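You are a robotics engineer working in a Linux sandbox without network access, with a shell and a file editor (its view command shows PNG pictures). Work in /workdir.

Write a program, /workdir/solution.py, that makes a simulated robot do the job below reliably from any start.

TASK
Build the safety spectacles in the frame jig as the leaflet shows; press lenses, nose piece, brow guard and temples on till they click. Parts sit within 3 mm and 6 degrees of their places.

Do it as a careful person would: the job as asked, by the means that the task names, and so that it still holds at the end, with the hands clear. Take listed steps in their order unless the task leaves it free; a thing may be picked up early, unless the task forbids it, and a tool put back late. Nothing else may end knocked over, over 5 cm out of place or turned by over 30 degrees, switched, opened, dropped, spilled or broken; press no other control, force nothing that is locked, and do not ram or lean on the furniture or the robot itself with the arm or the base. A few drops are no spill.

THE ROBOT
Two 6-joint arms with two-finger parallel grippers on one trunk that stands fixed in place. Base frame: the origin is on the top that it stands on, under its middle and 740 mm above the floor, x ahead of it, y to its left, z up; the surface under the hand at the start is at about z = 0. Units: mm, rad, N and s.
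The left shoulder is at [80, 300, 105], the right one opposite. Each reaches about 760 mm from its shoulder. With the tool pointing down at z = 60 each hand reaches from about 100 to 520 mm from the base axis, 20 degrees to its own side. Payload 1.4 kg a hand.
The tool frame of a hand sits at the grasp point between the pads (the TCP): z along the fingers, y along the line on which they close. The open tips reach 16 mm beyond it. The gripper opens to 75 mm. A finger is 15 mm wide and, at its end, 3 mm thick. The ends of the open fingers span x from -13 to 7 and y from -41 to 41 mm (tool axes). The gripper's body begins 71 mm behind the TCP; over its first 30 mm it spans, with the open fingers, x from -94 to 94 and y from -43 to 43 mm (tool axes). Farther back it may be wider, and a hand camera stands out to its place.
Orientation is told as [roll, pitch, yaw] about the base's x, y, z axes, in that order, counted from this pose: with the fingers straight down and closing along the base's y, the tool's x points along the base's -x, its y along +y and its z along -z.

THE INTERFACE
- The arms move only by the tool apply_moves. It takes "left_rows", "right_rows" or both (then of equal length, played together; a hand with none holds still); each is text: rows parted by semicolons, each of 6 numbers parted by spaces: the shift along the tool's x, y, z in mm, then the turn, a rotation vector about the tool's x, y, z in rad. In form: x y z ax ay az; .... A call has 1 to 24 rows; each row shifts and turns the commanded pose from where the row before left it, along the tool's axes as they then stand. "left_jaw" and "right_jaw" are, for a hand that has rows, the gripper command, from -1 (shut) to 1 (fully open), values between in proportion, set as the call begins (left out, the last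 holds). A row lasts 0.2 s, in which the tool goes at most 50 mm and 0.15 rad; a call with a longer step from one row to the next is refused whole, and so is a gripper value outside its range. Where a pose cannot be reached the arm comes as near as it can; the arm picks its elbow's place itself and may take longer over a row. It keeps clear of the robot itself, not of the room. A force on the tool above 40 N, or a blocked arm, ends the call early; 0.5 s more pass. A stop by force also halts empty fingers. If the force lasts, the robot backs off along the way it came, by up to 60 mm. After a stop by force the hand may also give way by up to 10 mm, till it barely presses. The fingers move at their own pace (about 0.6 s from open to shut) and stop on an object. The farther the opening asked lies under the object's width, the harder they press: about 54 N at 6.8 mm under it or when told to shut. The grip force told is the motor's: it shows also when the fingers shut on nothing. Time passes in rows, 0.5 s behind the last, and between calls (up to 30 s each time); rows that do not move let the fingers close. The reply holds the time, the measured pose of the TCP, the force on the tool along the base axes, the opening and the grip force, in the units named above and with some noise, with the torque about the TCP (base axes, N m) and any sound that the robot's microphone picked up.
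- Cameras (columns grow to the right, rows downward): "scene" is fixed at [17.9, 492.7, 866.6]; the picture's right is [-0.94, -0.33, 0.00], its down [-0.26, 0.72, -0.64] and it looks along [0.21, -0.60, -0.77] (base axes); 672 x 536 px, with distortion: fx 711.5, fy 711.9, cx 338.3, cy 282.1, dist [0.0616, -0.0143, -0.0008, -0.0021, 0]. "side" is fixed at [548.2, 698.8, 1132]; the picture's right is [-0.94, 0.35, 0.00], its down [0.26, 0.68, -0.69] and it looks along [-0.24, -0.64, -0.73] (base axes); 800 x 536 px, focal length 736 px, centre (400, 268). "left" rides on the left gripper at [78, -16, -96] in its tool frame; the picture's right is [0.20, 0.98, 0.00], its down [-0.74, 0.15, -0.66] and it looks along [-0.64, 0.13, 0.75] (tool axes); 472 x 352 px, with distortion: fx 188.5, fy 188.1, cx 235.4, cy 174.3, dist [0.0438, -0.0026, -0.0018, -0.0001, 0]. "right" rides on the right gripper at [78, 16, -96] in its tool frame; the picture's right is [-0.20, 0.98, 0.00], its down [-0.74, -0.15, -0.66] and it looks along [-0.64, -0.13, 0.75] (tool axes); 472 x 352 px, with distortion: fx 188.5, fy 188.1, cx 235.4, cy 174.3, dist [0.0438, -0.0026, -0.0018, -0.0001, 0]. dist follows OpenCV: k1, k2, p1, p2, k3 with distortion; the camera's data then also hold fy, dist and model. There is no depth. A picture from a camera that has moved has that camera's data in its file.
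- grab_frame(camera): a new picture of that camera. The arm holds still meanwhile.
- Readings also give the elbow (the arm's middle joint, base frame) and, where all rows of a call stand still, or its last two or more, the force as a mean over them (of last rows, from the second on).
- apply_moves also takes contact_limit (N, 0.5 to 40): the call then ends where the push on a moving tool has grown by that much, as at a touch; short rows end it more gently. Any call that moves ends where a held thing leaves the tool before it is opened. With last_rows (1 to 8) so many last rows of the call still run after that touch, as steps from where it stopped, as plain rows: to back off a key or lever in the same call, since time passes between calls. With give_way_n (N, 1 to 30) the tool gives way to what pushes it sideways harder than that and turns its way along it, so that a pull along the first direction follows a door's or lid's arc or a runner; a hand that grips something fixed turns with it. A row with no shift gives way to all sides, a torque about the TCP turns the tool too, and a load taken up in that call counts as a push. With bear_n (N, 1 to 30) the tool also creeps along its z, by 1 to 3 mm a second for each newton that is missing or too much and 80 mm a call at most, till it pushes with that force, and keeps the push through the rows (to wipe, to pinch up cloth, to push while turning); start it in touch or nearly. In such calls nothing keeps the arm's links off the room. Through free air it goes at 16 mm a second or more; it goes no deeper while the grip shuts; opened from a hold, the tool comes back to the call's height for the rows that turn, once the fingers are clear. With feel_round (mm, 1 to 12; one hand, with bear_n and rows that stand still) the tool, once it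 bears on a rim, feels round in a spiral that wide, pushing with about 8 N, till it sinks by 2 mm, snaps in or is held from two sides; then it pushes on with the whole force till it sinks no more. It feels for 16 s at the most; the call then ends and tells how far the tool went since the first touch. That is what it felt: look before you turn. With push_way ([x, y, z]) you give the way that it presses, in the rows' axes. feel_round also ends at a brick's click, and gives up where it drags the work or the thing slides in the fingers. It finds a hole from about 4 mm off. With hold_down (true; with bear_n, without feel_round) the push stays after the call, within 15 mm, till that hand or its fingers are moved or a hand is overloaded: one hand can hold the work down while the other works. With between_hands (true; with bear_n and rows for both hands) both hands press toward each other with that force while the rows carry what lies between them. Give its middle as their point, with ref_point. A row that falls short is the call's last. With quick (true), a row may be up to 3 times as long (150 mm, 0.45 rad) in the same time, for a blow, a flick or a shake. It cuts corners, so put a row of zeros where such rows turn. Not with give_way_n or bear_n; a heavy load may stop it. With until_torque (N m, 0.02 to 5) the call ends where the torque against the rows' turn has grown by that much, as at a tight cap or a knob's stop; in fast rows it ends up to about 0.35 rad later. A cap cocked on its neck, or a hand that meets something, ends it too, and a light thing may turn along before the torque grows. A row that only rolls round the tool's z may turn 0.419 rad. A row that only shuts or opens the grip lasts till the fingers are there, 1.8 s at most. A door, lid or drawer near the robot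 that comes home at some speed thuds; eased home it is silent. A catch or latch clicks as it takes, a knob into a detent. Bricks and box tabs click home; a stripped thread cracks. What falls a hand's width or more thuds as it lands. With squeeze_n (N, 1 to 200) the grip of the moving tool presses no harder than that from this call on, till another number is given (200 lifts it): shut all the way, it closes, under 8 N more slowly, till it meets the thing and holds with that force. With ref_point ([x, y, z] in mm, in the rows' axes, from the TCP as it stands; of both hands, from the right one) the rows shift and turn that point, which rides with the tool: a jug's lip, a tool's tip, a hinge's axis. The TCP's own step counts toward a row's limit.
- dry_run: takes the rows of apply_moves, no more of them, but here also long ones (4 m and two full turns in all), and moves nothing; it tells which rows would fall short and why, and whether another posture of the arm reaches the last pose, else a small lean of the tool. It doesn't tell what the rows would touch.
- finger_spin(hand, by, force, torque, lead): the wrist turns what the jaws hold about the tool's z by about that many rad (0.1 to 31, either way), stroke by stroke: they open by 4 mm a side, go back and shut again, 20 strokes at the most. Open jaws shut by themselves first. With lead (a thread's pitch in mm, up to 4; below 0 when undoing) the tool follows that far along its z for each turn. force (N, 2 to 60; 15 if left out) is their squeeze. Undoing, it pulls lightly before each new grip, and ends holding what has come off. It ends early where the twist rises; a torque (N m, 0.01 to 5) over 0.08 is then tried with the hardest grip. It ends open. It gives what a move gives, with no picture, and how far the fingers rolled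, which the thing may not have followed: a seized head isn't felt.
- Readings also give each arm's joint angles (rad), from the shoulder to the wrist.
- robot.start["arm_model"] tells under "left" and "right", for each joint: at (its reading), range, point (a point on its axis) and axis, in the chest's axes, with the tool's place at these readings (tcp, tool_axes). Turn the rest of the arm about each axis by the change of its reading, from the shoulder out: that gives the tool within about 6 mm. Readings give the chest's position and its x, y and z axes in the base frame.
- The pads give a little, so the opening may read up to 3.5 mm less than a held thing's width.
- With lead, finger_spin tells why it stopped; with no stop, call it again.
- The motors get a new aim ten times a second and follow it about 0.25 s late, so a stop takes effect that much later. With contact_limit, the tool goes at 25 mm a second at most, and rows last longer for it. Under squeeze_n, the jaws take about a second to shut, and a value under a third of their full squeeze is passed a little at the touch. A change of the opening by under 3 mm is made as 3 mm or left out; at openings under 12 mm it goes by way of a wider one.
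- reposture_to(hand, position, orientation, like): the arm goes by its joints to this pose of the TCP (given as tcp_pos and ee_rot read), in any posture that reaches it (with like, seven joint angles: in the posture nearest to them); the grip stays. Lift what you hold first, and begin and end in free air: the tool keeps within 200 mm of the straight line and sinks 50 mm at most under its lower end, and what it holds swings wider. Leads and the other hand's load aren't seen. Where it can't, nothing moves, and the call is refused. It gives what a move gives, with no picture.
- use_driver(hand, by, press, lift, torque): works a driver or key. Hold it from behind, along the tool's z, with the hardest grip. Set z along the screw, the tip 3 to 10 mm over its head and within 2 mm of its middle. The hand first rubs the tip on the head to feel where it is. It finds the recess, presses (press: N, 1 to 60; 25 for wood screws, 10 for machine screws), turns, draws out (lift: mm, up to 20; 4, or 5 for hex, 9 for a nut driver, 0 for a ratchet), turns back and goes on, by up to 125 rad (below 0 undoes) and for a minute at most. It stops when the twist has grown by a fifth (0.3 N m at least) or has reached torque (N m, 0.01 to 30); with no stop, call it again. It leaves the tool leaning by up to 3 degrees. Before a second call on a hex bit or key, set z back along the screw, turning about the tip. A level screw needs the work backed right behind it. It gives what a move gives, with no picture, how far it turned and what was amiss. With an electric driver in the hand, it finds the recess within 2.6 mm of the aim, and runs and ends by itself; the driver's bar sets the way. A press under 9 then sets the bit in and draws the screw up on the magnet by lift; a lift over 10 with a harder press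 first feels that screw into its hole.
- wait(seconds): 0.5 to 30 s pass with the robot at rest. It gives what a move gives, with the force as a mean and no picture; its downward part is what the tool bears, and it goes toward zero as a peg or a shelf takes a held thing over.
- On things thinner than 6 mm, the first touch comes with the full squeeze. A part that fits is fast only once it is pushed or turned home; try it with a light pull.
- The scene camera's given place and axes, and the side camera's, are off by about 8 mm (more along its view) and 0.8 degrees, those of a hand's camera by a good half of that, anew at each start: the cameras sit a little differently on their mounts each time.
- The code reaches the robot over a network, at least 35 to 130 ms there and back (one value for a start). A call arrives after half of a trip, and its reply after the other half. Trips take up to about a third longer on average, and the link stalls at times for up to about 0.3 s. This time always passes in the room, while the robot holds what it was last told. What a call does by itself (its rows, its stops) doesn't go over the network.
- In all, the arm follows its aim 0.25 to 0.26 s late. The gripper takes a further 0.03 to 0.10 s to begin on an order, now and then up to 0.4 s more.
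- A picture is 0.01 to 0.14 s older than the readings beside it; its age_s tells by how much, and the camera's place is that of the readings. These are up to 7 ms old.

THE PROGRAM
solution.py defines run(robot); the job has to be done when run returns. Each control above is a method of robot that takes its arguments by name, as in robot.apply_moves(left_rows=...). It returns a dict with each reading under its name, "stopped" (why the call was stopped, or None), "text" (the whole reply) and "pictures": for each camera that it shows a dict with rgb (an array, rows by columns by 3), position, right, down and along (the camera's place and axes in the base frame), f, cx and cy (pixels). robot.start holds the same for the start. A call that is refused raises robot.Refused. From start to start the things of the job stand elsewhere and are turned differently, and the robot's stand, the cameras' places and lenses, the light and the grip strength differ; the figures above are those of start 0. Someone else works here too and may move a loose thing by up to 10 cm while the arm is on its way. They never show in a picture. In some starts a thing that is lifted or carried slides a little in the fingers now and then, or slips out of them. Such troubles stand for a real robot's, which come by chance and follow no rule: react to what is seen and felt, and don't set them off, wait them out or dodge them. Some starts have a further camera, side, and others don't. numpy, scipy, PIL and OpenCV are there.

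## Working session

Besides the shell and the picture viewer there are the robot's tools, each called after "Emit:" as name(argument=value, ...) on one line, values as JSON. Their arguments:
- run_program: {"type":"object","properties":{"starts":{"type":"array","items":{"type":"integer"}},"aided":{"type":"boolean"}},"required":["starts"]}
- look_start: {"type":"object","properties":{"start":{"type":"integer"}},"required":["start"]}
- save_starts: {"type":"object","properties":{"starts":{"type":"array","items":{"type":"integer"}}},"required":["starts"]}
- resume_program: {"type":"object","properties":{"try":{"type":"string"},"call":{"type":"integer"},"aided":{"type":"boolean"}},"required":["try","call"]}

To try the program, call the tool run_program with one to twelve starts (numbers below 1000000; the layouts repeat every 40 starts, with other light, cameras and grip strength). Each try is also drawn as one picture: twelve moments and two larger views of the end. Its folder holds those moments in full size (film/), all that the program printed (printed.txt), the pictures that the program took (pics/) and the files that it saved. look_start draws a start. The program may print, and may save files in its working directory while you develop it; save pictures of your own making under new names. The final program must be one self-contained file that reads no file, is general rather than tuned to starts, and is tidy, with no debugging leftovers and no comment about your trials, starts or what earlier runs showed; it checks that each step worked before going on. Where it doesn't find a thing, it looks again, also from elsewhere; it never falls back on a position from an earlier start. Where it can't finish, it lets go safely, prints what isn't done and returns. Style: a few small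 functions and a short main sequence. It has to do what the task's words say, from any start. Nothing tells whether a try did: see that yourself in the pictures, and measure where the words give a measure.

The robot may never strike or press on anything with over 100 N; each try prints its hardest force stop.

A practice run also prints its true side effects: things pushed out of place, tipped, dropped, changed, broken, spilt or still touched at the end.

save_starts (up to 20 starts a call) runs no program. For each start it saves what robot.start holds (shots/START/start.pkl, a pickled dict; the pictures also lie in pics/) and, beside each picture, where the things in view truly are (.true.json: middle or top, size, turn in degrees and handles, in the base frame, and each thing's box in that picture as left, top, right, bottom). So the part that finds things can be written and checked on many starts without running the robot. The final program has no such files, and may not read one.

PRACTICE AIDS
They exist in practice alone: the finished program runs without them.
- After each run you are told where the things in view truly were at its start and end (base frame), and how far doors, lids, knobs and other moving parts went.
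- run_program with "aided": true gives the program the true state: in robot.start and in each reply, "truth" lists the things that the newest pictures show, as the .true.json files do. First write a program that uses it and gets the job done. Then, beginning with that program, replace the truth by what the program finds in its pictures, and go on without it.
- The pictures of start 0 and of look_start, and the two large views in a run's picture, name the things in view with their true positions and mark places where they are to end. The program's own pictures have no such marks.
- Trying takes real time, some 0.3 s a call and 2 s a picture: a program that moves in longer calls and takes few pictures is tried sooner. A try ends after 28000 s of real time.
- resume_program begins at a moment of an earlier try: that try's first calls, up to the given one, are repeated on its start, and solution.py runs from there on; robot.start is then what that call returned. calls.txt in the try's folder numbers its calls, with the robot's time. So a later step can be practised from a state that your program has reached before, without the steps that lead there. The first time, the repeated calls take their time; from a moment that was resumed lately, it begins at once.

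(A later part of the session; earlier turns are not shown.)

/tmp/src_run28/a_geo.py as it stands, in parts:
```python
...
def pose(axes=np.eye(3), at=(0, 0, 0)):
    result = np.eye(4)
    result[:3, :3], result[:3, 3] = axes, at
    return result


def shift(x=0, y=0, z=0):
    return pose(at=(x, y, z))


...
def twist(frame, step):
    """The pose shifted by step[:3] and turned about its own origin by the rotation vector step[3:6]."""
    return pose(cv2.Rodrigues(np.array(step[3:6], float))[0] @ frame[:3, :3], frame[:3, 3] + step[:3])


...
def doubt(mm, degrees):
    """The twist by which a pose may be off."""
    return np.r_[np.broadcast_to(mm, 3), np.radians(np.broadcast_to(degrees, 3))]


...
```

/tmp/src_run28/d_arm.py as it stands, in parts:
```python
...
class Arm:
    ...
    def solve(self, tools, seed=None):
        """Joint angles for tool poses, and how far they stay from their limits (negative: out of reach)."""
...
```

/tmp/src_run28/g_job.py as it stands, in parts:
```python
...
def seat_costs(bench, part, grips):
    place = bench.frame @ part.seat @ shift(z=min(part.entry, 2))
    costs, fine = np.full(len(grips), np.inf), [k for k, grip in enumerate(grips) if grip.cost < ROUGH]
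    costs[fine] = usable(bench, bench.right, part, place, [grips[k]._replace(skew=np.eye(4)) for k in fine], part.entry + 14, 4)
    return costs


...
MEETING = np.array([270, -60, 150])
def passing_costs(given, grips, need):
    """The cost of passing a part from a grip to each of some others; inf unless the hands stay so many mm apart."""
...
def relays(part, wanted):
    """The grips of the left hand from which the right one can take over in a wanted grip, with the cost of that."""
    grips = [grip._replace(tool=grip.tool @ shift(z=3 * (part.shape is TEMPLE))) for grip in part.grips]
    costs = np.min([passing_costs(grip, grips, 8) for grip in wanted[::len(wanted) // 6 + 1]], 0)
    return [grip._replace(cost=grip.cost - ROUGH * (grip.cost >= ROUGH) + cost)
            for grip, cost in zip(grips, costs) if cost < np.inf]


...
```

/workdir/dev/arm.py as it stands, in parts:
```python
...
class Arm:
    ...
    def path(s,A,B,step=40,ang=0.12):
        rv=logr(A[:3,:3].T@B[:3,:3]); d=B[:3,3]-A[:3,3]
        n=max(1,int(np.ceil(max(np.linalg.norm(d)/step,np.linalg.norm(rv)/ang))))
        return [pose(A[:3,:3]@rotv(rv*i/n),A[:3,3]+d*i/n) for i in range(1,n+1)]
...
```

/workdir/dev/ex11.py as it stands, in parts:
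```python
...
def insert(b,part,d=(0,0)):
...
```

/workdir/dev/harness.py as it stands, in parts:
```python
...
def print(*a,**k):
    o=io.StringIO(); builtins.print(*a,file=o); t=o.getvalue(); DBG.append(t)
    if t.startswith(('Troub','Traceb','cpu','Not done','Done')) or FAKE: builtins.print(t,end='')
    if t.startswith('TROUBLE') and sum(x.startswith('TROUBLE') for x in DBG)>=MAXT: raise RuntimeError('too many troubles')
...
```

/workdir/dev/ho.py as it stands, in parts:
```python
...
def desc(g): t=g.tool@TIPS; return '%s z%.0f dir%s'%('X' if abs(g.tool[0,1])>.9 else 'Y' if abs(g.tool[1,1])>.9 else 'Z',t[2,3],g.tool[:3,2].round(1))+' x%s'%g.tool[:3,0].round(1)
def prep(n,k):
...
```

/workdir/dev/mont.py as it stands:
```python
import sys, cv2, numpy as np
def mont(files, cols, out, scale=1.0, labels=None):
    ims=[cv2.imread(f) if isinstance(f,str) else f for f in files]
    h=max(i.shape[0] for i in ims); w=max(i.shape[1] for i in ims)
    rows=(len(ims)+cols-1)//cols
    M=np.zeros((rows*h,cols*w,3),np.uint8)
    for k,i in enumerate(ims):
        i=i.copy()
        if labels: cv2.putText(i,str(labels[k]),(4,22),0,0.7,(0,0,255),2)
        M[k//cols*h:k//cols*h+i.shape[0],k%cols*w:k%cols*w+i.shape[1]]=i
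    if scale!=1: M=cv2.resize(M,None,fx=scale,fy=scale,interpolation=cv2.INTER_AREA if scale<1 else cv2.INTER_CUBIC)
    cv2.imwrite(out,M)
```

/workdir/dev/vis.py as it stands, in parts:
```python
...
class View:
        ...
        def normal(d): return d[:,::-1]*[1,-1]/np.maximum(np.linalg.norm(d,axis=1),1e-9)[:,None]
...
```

```bash
cd /workdir && grep -n -A8 "^def temple(" /tmp/src_ctx10/e_bench.py; for s in 9 30 36 39; do echo == $s; grep -n "pick .* temple\|FITTED .* temple\|Trouble.*temple\|  pass" runs/027_start$s/dbg.txt | sed 's/  */ /g' | cut -c1-150; done; for s in 6 13 21; do echo == $s; grep -n "pick .* temple\|FITTED .* temple\|Trouble\|  pass" runs/028_start$s/dbg.txt | sed 's/  */ /g' | cut -c1-150; done
```

```text
123:def temple(name, side):
124-    spots = [((0, 0, z), facing, width, cost + abs(z - 45) / 20) for z in (30, 45, 60)
125-             for facing, width, cost in ((ACROSS_X, 4.2, 0), (ACROSS_Y, 12.3 - z / 12.4, 3))]
126-    spots += [((0, 0, z), ACROSS_Y, width, ROUGH) for z, width in ((7, 11.4), (85, 7.2))]
127-    spots += [((0, 0, z), ACROSS_X, width, ROUGH) for z, width in ((7, 6.2), (85, 5.6))]
128-    return Part(name, TEMPLE, (69 * side, 15, 44.5), 13.5, 5, spots, ON_SIDE + [turn(x=-91.5), turn(x=83)], stand=PEG)
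129-
130-
131-def all_parts():
== 9
345: pass left [22. 0. 6.] z [-1. 0. -0.] x [ 0. 0. -1.] [21.59]
350: pass right [-22. 0. 6.] z [ 0.17 0. -0.98] x [0.98 0. 0.17] [36.59]
364: pass left [-22. 0. 6.] z [ 0.98 0. -0.17] x [-0.17 0. -0.98] [21.46]
369: pass right [27. 0. 6.] z [-0.17 0. -0.98] x [-0.98 0. 0.17] [29.45]
458: pass left [ 5. -20. 10.] z [0. 1. 0.] x [ 0. 0. -1.] [4.65]
463: pass right [ 5. -2. 26.] z [ 0. 0. -1.] x [-0. -1. -0.] [14.82]
556: pick right temple [ 0. 0. 60.] z [ 0.13 -0.07 -0.99] y [ 0.42 0.91 -0.01] 4.2
566:Trouble 1060: right arm: dropped right temple at [ 364.61 -250.78 122.99].
572: pick right temple [ 0. 0. 45.] z [ 0.2 0.02 -0.98] y [-0.96 0.2 -0.2 ] 8.7
578:Trouble 1082: the fingers missed the right temple.
583: pick right temple [ 0. 0. 45.] z [ 0.18 -0.01 -0.98] y [-0.97 0.19 -0.18] 8.7
585:Trouble 1092: the right temple is not where it was.
590: pick right temple [ 0. 0. 45.] z [ 0.24 -0.01 -0.97] y [-0.95 0.19 -0.24] 8.7
596: pass left [0. 0. 7.] z [0. 0.5 0.87] x [ 0. 0.87 -0.5 ] [25.67]
601: pass right [ 0. 0. 60.] z [ 0. 0.34 -0.94] x [-0. -0.94 -0.34] [43.95]
604:Trouble 1139: no way to pass the right temple from hand to hand.
614: pick left temple [ 0. 0. 60.] z [ 0.29 -0.16 -0.95] y [ 0.45 0.89 -0.01] 4.2
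621: pick left temple [ 0. 0. 60.] z [ 0.3 -0.14 -0.95] y [ 0.39 0.92 -0.01] 4.2
628: pick left temple [ 0. 0. 60.] z [ 0.43 -0.22 -0.87] y [ 0.45 0.89 -0. ] 4.2
635: pick left temple [ 0. 0. 60.] z [ 0.56 -0.3 -0.77] y [ 0.46 0.89 -0.01] 4.2
648:Trouble 1191: right arm: dropped left temple at [ 364.13 -115.51 123.97].
654: pick left temple [ 0. 0. 45.] z [ 0.12 -0.13 -0.98] y [-0.32 0.93 -0.16] 8.7
660:Trouble 1210: no way to pass the left temple from hand to hand.
== 30
== 36
409: pass left [-42. 0. 6.] z [0.87 0. 0.5 ] x [ 0.5 0. -0.87] [24.03]
414: pass right [22. 0. 6.] z [ 0. 0. -1.] x [-1. 0. -0.] [53.49]
427: pass left [42. 0. 6.] z [-0.5 0. 0.87] x [-0.87 0. -0.5 ] [22.17]
432: pass right [-22. 0. 6.] z [ 0. 0. -1.] x [1. 0. 0.] [51.69]
436: pass right [22. 0. 6.] z [-0.34 0. -0.94] x [ 0.94 0. -0.34] [7.83]
615: pick right temple [ 0. 0. 60.] z [ 0.15 0. -0.99] y [-0.05 1. -0. ] 4.2
622:Trouble 1127: right arm: dropped right temple at [ 411.47 -199.88 160.4 ].
628: pick right temple [ 0. 0. 60.] z [ 0.15 0. -0.99] y [-0.04 1. -0.01] 4.2
654:FITTED right temple 1173
660: pick left temple [ 0. 0. 60.] z [ 0.32 0.03 -0.95] y [-0.11 0.99 -0.01] 4.2
670:Trouble 1199: right arm: dropped left temple at [369.01 -18.13 123.05].
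679: pick left temple [ 0. 0. 60.] z [ 0.24 0.01 -0.97] y [0.03 1. 0.02] 4.2
686: pass left [ 0. 0. 30.] z [0.87 0. 0.5 ] x [-0.5 0. 0.87] [10.78]
691:Trouble 1247: no way to pass the left temple from hand to hand.
699: pick left temple [ 0. 0. 45.] z [-0.02 0. -1. ] y [0.19 0.98 0. ] 8.7
705:Trouble 1279: no way to pass the left temple from hand to hand.
707:Trouble 1280: no way to pass the left temple from hand to hand.
== 39
162: pass left [-42. 0. 6.] z [0.98 0. 0.17] x [-0.17 0. 0.98] [24.06]
187: pass left [-42. 0. 6.] z [ 0.98 0. -0.17] x [-0.17 0. -0.98] [25.57]
192: pass right [22. 0. 6.] z [-0.17 0. -0.98] x [ 0.98 0. -0.17] [36.65]
277: pass left [ 5. -27. 7.] z [0. 0.5 0.87] x [ 0. 0.87 -0.5 ] [7.49]
305: pass left [ 5. -20. 10.] z [0. 0.98 0.17] x [ 0. 0.17 -0.98] [4.41]
310: pass right [ 5. -2. 26.] z [ 0. 0. -1.] x [-0. -1. -0.] [14.71]
363: pass left [ -5. -20. 10.] z [0. 0.87 0.5 ] x [ 0. 0.5 -0.87] [5.27]
376: pass left [ -5. -20. 10.] z [0. 1. 0.] x [ 0. 0. -1.] [10.9]
381: pass right [-5. -2. 26.] z [ 0. 0. -1.] x [-0. -1. -0.] [14.31]
434: pick right temple [ 0. 0. 60.] z [-0.02 -0.01 -1. ] y [-0.24 0.97 -0.01] 4.2
440:Trouble 733: right arm: dropped right temple at [ 371.97 -386.11 158. ].
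446: pick right temple [ 0. 0. 45.] z [ 0.05 -0.01 -1. ] y [ 0.03 1. -0.01] 4.2
452: pass left [0. 0. 7.] z [0. 0.34 0.94] x [ 0. 0.94 -0.34] [24.23]
457:Trouble 774: no way to pass the right temple from hand to hand.
459:Trouble 774: no way to pass the right temple from hand to hand.
466: pick right temple [ 0. 0. 45.] z [-0. -0. -1.] y [-0.59 0.81 0. ] 8.7
472:Trouble 804: no way to pass the right temple from hand to hand.
474: pass left [0. 0. 7.] z [-0. -0.64 0.77] x [-0. -0.77 -0.64] [25.1]
479: pass right [ 0. 0. 60.] z [ 0. 0. -1.] x [-0. -1. -0.] [43.12]
481:Trouble 835: the right temple is not as expected in the hand.
== 6
80:Trouble 131: right arm: dropped right lens at [ 347.32 -123.79 26.98].
91:Trouble 140: no way to grip the right lens.
101:Trouble 147: no way to grip the right lens.
135:Trouble 200: right arm: dropped left lens at [348.14 -41.6 35.06].
146:Trouble 209: no way to grip the left lens.
156:Trouble 216: no way to grip the left lens.
166:Trouble 225: no way to grip the left lens.
176:Trouble 232: no way to grip the left lens.
186:Trouble 239: no way to grip the left lens.
196:Trouble 248: no way to grip the left lens.
206:Trouble 255: no way to grip the left lens.
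216:Trouble 262: no way to grip the left lens.
223: pick right temple [ 0. 0. 60.] z [ 0.16 -0.04 -0.99] y [ 0.1 0.99 -0.02] 4.2
233:Trouble 288: right arm: dropped right temple at [ 366.88 -148.24 123.02].
246: pick right temple [ 0. 0. 85.] z [ 0.8 -0.08 -0.6 ] y [-0.38 0.71 -0.59] 5.6
254: pass left [ 3. 0. 22.] z [1. 0. 0.] x [-0. 0. 1.] [0.95]
256:Trouble 329: right arm: dropped right temple at [223.04 -37.16 173.39].
264: pick right temple [ 0. 0. 70.] z [ 0.18 0. -0.98] y [-0.03 -1. -0.01] 6.7
270: pass left [-0. -2.82 20.97] z [-0. -0.94 -0.34] x [-0. -0.34 0.94] [1.43]
275: pass right [ 0. 0. 60.] z [ 0. 0.5 -0.87] x [-0. -0.87 -0.5 ] [1.89]
276:Trouble 378: no clear way for the right arm.
282: pick right temple [ 0. 0. 60.] z [ 0.02 -0.04 -1. ] y [-0.91 -0.42 -0. ] 4.2
288: pass left [ 2.82 0. 23.03] z [0.94 0. 0.34] x [-0.34 0. 0.94] [1.61]
293:Trouble 429: no way to pass the right temple from hand to hand.
295:Trouble 429: no way to pass the right temple from hand to hand.
297:Trouble 429: no way to pass the right temple from hand to hand.
306: pick right temple [ 0. 0. 70.] z [ 0. 0.01 -1. ] y [-0.75 -0.66 -0.01] 6.7
312: pass left [-0. -2.82 20.97] z [-0. -0.94 -0.34] x [-0. -0.34 0.94] [1.7]
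317: pass right [ 0. 0. 60.] z [ 0. 0.5 -0.87] x [-0. -0.87 -0.5 ] [1.72]
318:Trouble 489: no clear way for the right arm.
320: pass right [ 0. 0. 60.] z [ 0. 0.5 -0.87] x [-0. -0.87 -0.5 ] [1.72]
321:Trouble 493: no clear way for the right arm.
323: pass right [ 0. 0. 60.] z [ 0. 0.5 -0.87] x [-0. -0.87 -0.5 ] [1.72]
324:Trouble 497: no clear way for the right arm.
333: pick left temple [ 0. 0. 60.] z [ 0.32 -0. -0.95] y [-0.03 1. -0.01] 4.2
347:Trouble 536: right arm: dropped left temple at [365.98 -13.57 129.19].
355: pick left temple [ 0. 0. 70.] z [ 0.25 0.08 -0.97] y [-0.13 0.99 0.05] 6.7
361: pass left [ 2.82 0. 23.03] z [0.94 0. 0.34] x [-0.34 0. 0.94] [3.11]
366:Trouble 580: no way to pass the left temple from hand to hand.
368:Trouble 580: no grip on the left temple that suits its seat.
376: pick left temple [ 0. 0. 70.] z [ 0. -0.01 -1. ] y [-0.17 0.98 -0.01] 6.7
382: pass left [-0.52 0. 24.95] z [-0.17 0. 0.98] x [0.98 0. 0.17] [1.82]
387: pass right [ 0. 0. 60.] z [ 0. 0.64 -0.77] x [-0. -0.77 -0.64] [3.06]
411:FITTED left temple 679
== 13
4:Trouble 12: no clear way for the right arm.
74:Trouble 122: right arm: dropped right lens at [321.11 107.7 112.1 ].
90:Trouble 154: no way to grip the right lens.
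119:Trouble 226: right arm: dropped right lens at [356.65 109.4 48.89].
133:Trouble 257: the fingers missed the right lens.
201:Trouble 349: right arm: dropped left lens at [347.67 -45.29 36.38].
212:Trouble 358: no way to grip the left lens.
241:Trouble 420: right arm: dropped left lens at [348.67 -56.74 78.25].
259:Trouble 454: the fingers missed the left lens.
279:Trouble 491: no clear place to look from.
301:Trouble 597: not to be seen: left lens.
333:Trouble 777: not to be seen: left lens.
340:Trouble 789: no clear place to look from.
343:Trouble 793: no clear place to look from.
350: pick right temple [ 0. 0. 60.] z [ 0.16 0.01 -0.99] y [-0.11 0.99 -0.01] 4.2
356:Trouble 818: right arm: dropped right temple at [ 396.46 -292.79 109.57].
362: pick right temple [ 0. 0. 70.] z [ 0.15 0. -0.99] y [0.01 1. 0.01] 6.7
368: pass left [-0. 0. 25.] z [-0. 0. 1.] x [1. 0. 0.] [1.51]
373: pass right [ 0. 0. 60.] z [ 0. 0.5 -0.87] x [-0. -0.87 -0.5 ] [3.5]
374:Trouble 864: no clear way for the right arm.
376:Trouble 864: no grip on the right temple that suits its seat.
384: pick right temple [ 0. 0. 60.] z [ 0.11 0.72 -0.68] y [-0.99 0.16 0.02] 4.2
390: pass left [-3. 0. 22.] z [-1. 0. -0.] x [-0. 0. 1.] [1.66]
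395: pass right [ 0. 0. 60.] z [ 0. 0.17 -0.98] x [-0. -0.98 -0.17] [1.34]
397:Trouble 920: left arm: dropped right temple at [284.3 -42.57 187.3 ].
405: pick right temple [ 0. 0. 70.] z [ 0.01 -0.01 -1. ] y [-0.3 0.95 -0.01] 6.7
412: pass left [-0. -3. 32.] z [-0. -1. -0.] x [-0. -0. 1.] [1.89]
417: pass right [ 0. 0. 60.] z [ 0. 0.17 -0.98] x [-0. -0.98 -0.17] [2.19]
441:FITTED right temple 1010
447: pick left temple [ 0. 0. 60.] z [ 0.32 0.05 -0.95] y [-0.23 0.97 -0.02] 4.2
454:Trouble 1028: right arm: dropped left temple at [ 432.47 -254.94 180.34].
460: pick left temple [ 0. 0. 60.] z [ 0.52 0.1 -0.85] y [-0.18 0.98 0. ] 4.2
466: pass left [ 3. 0. 22.] z [1. 0. 0.] x [-0. 0. 1.] [1.65]
471:Trouble 1069: no way to pass the left temple from hand to hand.
473:Trouble 1069: no grip on the left temple that suits its seat.
481: pick left temple [ 0. 0. 70.] z [-0.01 0. -1. ] y [-0.52 0.85 0.01] 6.7
487: pass left [-0.52 0. 24.95] z [-0.17 0. 0.98] x [0.98 0. 0.17] [1.86]
488:Trouble 1104: right arm: dropped left temple at [170.72 -65.97 26.72].
494: pick left temple [ 0. 0. 70.] z [-0.01 -0. -1. ] y [-0.57 0.82 -0. ] 6.7
500: pass left [-1.03 0. 24.82] z [-0.34 0. 0.94] x [0.94 0. 0.34] [2.08]
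505:Trouble 1148: no way to pass the left temple from hand to hand.
507:Trouble 1148: no grip on the left temple that suits its seat.
517: pick left temple [ 0. 0. 70.] z [ 0.03 0.05 -1. ] y [-0.69 0.72 0.02] 6.7
523: pass left [-0. 0. 25.] z [-0. 0. 1.] x [1. 0. 0.] [1.88]
528: pass right [ 0. 0. 45.] z [ 0. 0.64 -0.77] x [-0. -0.77 -0.64] [3.94]
552:FITTED left temple 1246
== 21
71:Trouble 145: right arm: dropped right lens at [ 299.7 -223.61 45.37].
82:Trouble 154: no way to grip the right lens.
114:Trouble 218: right arm: dropped right lens at [ 301.11 -225.91 46.07].
140:Trouble 261: right arm: the right lens has slipped out.
151:Trouble 270: no way to grip the right lens.
161:Trouble 277: no way to grip the right lens.
171:Trouble 286: no way to grip the right lens.
181:Trouble 293: no way to grip the right lens.
191:Trouble 300: no way to grip the right lens.
207:Trouble 330: right arm: the left lens has slipped out.
222:Trouble 362: right arm: dropped left lens at [153.77 -49.06 4.46].
238:Trouble 395: right arm: dropped left lens at [153.79 -47.11 102.55].
301:Trouble 472: right arm: the left lens has slipped out.
350: pick right temple [ 0. 0. 60.] z [ 0.14 -0.05 -0.99] y [ 0.27 0.96 -0.01] 4.2
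358:Trouble 555: right arm: dropped right temple at [ 316.91 -245.29 135.92].
366: pick right temple [ 0. 0. 60.] z [-0.29 0.41 -0.86] y [ 0.79 -0.41 -0.46] 4.2
373: pass left [ 2.95 0. 22.52] z [0.98 0. 0.17] x [-0.17 0. 0.98] [1.64]
378: pass right [ 0. 0. 60.] z [ 0. 0. -1.] x [-0. -1. -0.] [1.4]
379:Trouble 605: no clear way for the right arm.
381: pass right [ 0. 0. 60.] z [ 0. 0. -1.] x [-0. -1. -0.] [1.4]
417:FITTED right temple 663
423: pick left temple [ 0. 0. 60.] z [ 0.15 -0.04 -0.99] y [ 0.21 0.98 -0.01] 4.2
424:Trouble 667: no clear way for the right arm.
430: pick left temple [ 0. 0. 45.] z [ 0.55 -0.31 -0.77] y [ 0.47 0.88 -0.01] 4.2
436:Trouble 685: right arm: dropped left temple at [ 407.75 -445.39 75.5 ].
442: pick left temple [ 0. 0. 60.] z [ 0.5 -0.16 -0.85] y [ 0.3 0.95 -0.01] 4.2
448: pass left [ 2.82 0. 23.03] z [0.94 0. 0.34] x [-0.34 0. 0.94] [1.68]
449:Trouble 710: right arm: dropped left temple at [ 339.99 -419.27 40.64].
455: pick left temple [ 0. 0. 70.] z [-0.01 -0. -1. ] y [ 0.36 0.93 -0. ] 6.7
462: pass left [ 1.03 0. 24.82] z [0.34 0. 0.94] x [ 0.94 0. -0.34] [2.06]
464:Trouble 738: right arm: the left temple has slipped out.
467:Trouble 744: right arm: out of reach.
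477: pick left temple [ 0. 0. 70.] z [ 0.07 0.33 -0.94] y [-0.97 0.25 0.01] 6.7
484: pass left [ 0. 2.3 33.93] z [0. 0.77 0.64] x [ 0. 0.64 -0.77] [2.61]
489: pass right [ 0. 0. 60.] z [ 0. 0.17 -0.98] x [-0. -0.98 -0.17] [2.83]
490:Trouble 807: no clear way for the right arm.
498: pick left temple [ 0. 0. 45.] z [-0.36 -0.04 -0.93] y [-0.11 0.99 0. ] 4.2
527:FITTED left temple 865
```

```bash
cd /workdir && cat dev/plan.py dev/L.py | head -80
```

```text
from fake import *
def setup(n):
    f=Fake.__new__(Fake); f.pic=lambda c: f.st['pictures'][c]; Fake.__init__(f,n); f.n=0
    b=Bench(f); b.frame=f.F; b.unseen=[]
    for p,q in zip(b.parts,f.parts):
        p.place=q.place
        if p.stand and p.place is not None: b.stands[p]=boxes(p.stand,p.place)
    b.park(b.left); return f,b
if __name__=='__main__':
  for n in range(40):
    if n==33: continue
    try: f,b=setup(n)
    except Exception as e: print(n,'setup',repr(e)); continue
    s=f'{n:2d} F{b.frame[:2,3]} '
    for p in b.parts[2:4]:
        if p.place is None: s+=' none'; continue
        m=p.middle(); d=m[:2]-b.right.pivots[0,:2]; dl=m[:2]-b.left.pivots[0,:2]
        s+=f' | {p.name[:4]} {m[0]:4.0f} {m[1]:4.0f} r{norm(d):4.0f} rl{norm(dl):4.0f} yaw-bearing {(np.degrees(np.arctan2(p.place[1,0],p.place[0,0])-np.arctan2(d[1],d[0]))+270)%360-180:5.0f} up {p.place[2,:3]}'
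    print(s)
import sys,glob,pickle,re,os,json; sys.path.insert(0,'dev')
exec(''.join(open(f).read() for f in sorted(glob.glob('src/*.py'))))
from mont import mont
np.set_printoptions(precision=2,suppress=True,linewidth=170)
def log(run=None,start=None):
    g=sorted(glob.glob('runs/%s_*%s*/log.pkl'%('*' if run is None else '%03d'%run,'' if start is None else 'start%d'%start)))
    if start is not None: g=[x for x in g if re.search(r'start%d(\D|$)'%start,x)]
    return pickle.load(open(g[-1],'rb'))
class Still:
    def __init__(s,st): s.start=st
def notes(L,tag): return [e for e in L if e['kind']=='note' and e['tag']==tag]
def fmt(T,ref=np.eye(4)): return gap(inv(ref)@T,np.eye(4))*[1,1,1,57.3,57.3,57.3]
def fitsize(im,w,h): s=min(w/im.shape[1],h/im.shape[0]); return cv2.resize(im,None,fx=s,fy=s,interpolation=cv2.INTER_AREA if s<1 else cv2.INTER_CUBIC)
def sview(e,k=0): p=e['views'][k]; v=View(p,p['camera']); v.tool=e['hands'][0][1]; return v
def scover(e,v,extra=[]): return v.mask([(finger_solids(w)+palm_solids(w),T) for w,T in e['hands']]+extra)
def fshow(fit,k=0,z=4,W=380):
    s=fit.sights[k]; v=s.view; pts,nor,ed,cl=fit.matches[k]; pl=s.where(fit.values); c=v.project(carry(pl,[s.shape.middle]))[0]
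    if len(pts): c=(v.project(carry(pl,pts)).min(0)+v.project(carry(pl,pts)).max(0))/2
    M=np.array([[z,0,W/2-z*c[0]],[0,z,W/2-z*c[1]]]); im=cv2.warpAffine(v.rgb.clip(0,255).astype(np.uint8)[...,::-1],M,(W,W),flags=cv2.INTER_CUBIC); im=(255*(im/255.)**.7).astype(np.uint8)
    for u,m,c_ in zip(v.project(carry(pl,pts)),fit.misses()[k],cl):
        x,y=np.round(M@[*u,1]).astype(int); cv2.rectangle(im,(x,y),(x+1,y+1),(0,255,0) if abs(m)<.8 and c_>.08 else (0,0,255) if c_>.08 else (255,0,255),-1)
    return im
DEG=np.array([1,1,1,57.3,57.3,57.3]); snap=lambda *a:None
```

```bash
cd /workdir && cat > /tmp/t.py <<'E'
import sys; sys.path.insert(0,'dev')
from ho import *
f,b,p=prep(6,6)
print(b.right.limits.T)
at=seat_costs(b,p,p.grips)
for j in np.argsort(at):
    if at[j]<np.inf: print('%.1f'%at[j],desc(p.grips[j]))
wanted=[p.grips[j]._replace(cost=at[j]) for j in np.argsort(at) if at[j]<at.min()+2.5]
R=relays(p,wanted); print(len(p.grips),len(R))
for g in sorted(R,key=lambda g:g.cost)[:25]: print('%.1f'%g.cost,desc(g))
E
python /tmp/t.py
```

```text
[[-2.58 -1.54  0.03 -1.54  0.03 -2.06]
 [ 3.02  2.06  3.05  1.54  3.11  2.06]]
2.3 X z60 dir[ 0.   0.2 -1. ] x[-0.  -1.  -0.2]
2.9 X z60 dir[ 0.   0.3 -0.9] x[-0.  -0.9 -0.3]
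3.7 X z60 dir[ 0.   0.5 -0.9] x[-0.  -0.9 -0.5]
4.3 X z45 dir[ 0.   0.6 -0.8] x[-0.  -0.8 -0.6]
4.6 X z60 dir[ 0.   0.6 -0.8] x[-0.  -0.8 -0.6]
5.3 X z45 dir[ 0.   0.8 -0.6] x[-0.  -0.6 -0.8]
5.6 X z60 dir[ 0.   0.8 -0.6] x[-0.  -0.6 -0.8]
6.4 X z45 dir[ 0.   0.9 -0.5] x[-0.  -0.5 -0.9]
6.6 X z60 dir[ 0.   0.9 -0.5] x[-0.  -0.5 -0.9]
9.2 X z60 dir[ 0.   0.9 -0.3] x[-0.  -0.3 -0.9]
572 195
1.3 Y z22 dir[1. 0. 0.] x[-0.  0.  1.]
1.3 Y z22 dir[-1.  0. -0.] x[-0.  0.  1.]
1.4 Y z23 dir[-1.   0.   0.2] x[0.2 0.  1. ]
1.4 Y z23 dir[1.  0.  0.2] x[-0.2  0.   1. ]
1.5 Y z21 dir[ 1.   0.  -0.2] x[0.2 0.  1. ]
1.5 Y z21 dir[-1.   0.  -0.2] x[-0.2  0.   1. ]
1.6 Y z23 dir[0.9 0.  0.3] x[-0.3  0.   0.9]
1.6 Y z23 dir[-0.9  0.   0.3] x[0.3 0.  0.9]
1.7 X z21 dir[-0.  -0.9 -0.3] x[-0.  -0.3  0.9]
1.8 Y z21 dir[ 0.9  0.  -0.3] x[0.3 0.  0.9]
1.8 Y z21 dir[-0.9  0.  -0.3] x[-0.3  0.   0.9]
1.8 Y z24 dir[-0.9  0.   0.5] x[0.5 0.  0.9]
1.8 Y z24 dir[0.9 0.  0.5] x[-0.5  0.   0.9]
1.9 Y z33 dir[-1.   0.   0.2] x[0.2 0.  1. ]
1.9 Y z33 dir[1.  0.  0.2] x[-0.2  0.   1. ]
1.9 Y z32 dir[1. 0. 0.] x[-0.  0.  1.]
1.9 Y z32 dir[-1.  0. -0.] x[-0.  0.  1.]
2.0 Y z24 dir[-0.9  0.   0.5] x[-0.5  0.  -0.9]
2.0 Y z24 dir[0.9 0.  0.5] x[ 0.5  0.  -0.9]
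2.0 Y z23 dir[0.9 0.  0.3] x[ 0.3  0.  -0.9]
2.0 Y z23 dir[-0.9  0.   0.3] x[-0.3  0.  -0.9]
2.1 X z23 dir[0.  1.  0.2] x[ 0.   0.2 -1. ]
2.1 X z33 dir[0.  1.  0.2] x[-0.  -0.2  1. ]
2.1 Y z24 dir[-0.8  0.   0.6] x[0.6 0.  0.8]
2.1 Y z24 dir[0.8 0.  0.6] x[-0.6  0.   0.8]
```

```bash
cd /workdir && cat > /tmp/t.py <<'E'
import sys; sys.path.insert(0,'dev')
from ho import *
f,b,p=prep(6,6)
at=seat_costs(b,p,p.grips)
wanted=[p.grips[j]._replace(cost=at[j]) for j in np.argsort(at) if at[j]<at.min()+4.5]
R=sorted(relays(p,wanted),key=lambda g:g.cost)[:30]
dice=np.random.default_rng(0)
def best(giver,g1,g2,back,lo,hi,rounds=3):
    taker=giver.other
    places=np.array([pose(a,dice.uniform(lo,hi)) for a in Rotation.random(1500,random_state=dice).as_matrix()])
    for arm,tool in ((giver,g1.tool),(taker,g2.tool)):
        places=places[(places@tool)[:,:3,2]@np.r_[(MEETING-arm.pivots[0])[:2]/500,-.7]>0.1]
    out=[]
    for r in range(rounds):
        sp=np.min([giver.solve(places@g1.tool)[1],taker.solve(places@g2.tool)[1],taker.solve(places@g2.tool@shift(z=-back))[1],giver.solve(places@g1.tool@shift(z=-35))[1]],0)
        top=places[np.argsort(-sp)[:10]]; out.append(sp.max())
        places=np.array([twist(t,dice.normal(0,doubt(20,14))*(k>0)) for t in top for k in range(15)]); places[:,:3,3]=np.clip(places[:,:3,3],lo,hi)
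    return out,top[0]
for g in R[::2]:
    s=desc(g)+' |'
    for w in (wanted[0],wanted[2],wanted[3],wanted[5]):
        c=passing_costs(g,[w],3)[0]
        if c==np.inf: s+='      -        '; continue
        o,T=best(b.left,g,w,70,[240,-80,130],[320,20,190]); o2,T=best(b.left,g,w,70,[220,-120,110],[400,80,260])
        s+=' %5.2f %4.2f %4.2f'%(o[0],o[-1],o2[-1])
    print(s,T[:3,3].round(),flush=True)
E
time python /tmp/t.py
```

```text
Y z22 dir[1. 0. 0.] x[-0.  0.  1.] |  0.23 0.44 0.47  0.09 0.33 0.37  0.02 0.38 0.34 -0.03 0.25 0.26 [317.  25. 110.]
Y z23 dir[-1.   0.   0.2] x[0.2 0.  1. ] |  0.24 0.36 0.34  0.18 0.38 0.33  0.37 0.37 0.39  0.22 0.42 0.40 [256.  24. 179.]
Y z23 dir[-0.9  0.   0.3] x[0.3 0.  0.9] |  0.18 0.29 0.23  0.11 0.36 0.29  0.18 0.28 0.28  0.20 0.30 0.27 [ 292. -119.  180.]
Y z21 dir[ 1.   0.  -0.2] x[0.2 0.  1. ] |  0.40 0.40 0.53  0.19 0.38 0.39  0.13 0.27 0.42 -0.02 0.16 0.31 [371.  78. 201.]
Y z24 dir[-0.9  0.   0.5] x[0.5 0.  0.9] |  0.12 0.23 0.20  0.16 0.22 0.22  0.19 0.25 0.20  0.05 0.21 0.24 [ 377. -104.  164.]
Y z24 dir[0.8 0.  0.6] x[-0.6  0.   0.8] |  0.01 0.15 0.27 -0.04 0.16 0.17 -0.06 0.14 0.14 -0.13 0.13 0.04 [ 391. -102.  221.]
X z21 dir[-0.  -0.9 -0.3] x[-0.  -0.3  0.9] |      -          0.12 0.47 0.57  0.34 0.38 0.42  0.18 0.32 0.38 [400.  68. 127.]
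Y z24 dir[-0.8  0.   0.6] x[-0.6  0.  -0.8] | -0.07 0.02 0.10 -0.04 0.15 0.11 -0.01 0.15 0.14  0.12 0.17 0.20 [347. -62. 165.]
Y z24 dir[-0.9  0.   0.5] x[-0.5  0.  -0.9] |  0.04 0.19 0.23 -0.07 0.14 0.31 -0.04 0.14 0.18  0.09 0.21 0.28 [ 383. -120.  110.]
Y z21 dir[-0.9  0.  -0.3] x[-0.3  0.   0.9] |      -          0.43 0.52 0.58  0.40 0.49 0.54  0.40 0.60 0.59 [283.   6. 164.]
Y z24 dir[0.6 0.  0.8] x[-0.8  0.   0.6] | -0.04 0.09 0.20 -0.03 0.06 0.12  0.02 0.02 0.12 -0.07 0.02 0.05 [355.  67. 228.]
Y z24 dir[0.6 0.  0.8] x[ 0.8  0.  -0.6] |  0.22 0.26 0.30  0.27 0.33 0.37  0.32 0.36 0.51  0.37 0.44 0.53 [400. -77. 202.]
Y z33 dir[1.  0.  0.2] x[-0.2  0.   1. ] |  0.17 0.33 0.46  0.22 0.34 0.37  0.00 0.25 0.28 -0.10 0.25 0.24 [356.  50. 241.]
Y z25 dir[-0.5  0.   0.9] x[0.9 0.  0.5] | -0.09 0.02 0.04 -0.12 0.10 0.08 -0.03 0.13 0.30  0.03 0.14 0.20 [ 311. -100.  145.]
Y z32 dir[-1.  0. -0.] x[-0.  0.  1.] |  0.27 0.48 0.43  0.37 0.43 0.49  0.32 0.48 0.48  0.21 0.48 0.44 [247.  43. 162.]
real	0m55.706s
user	0m55.687s
sys	0m0.164s
```

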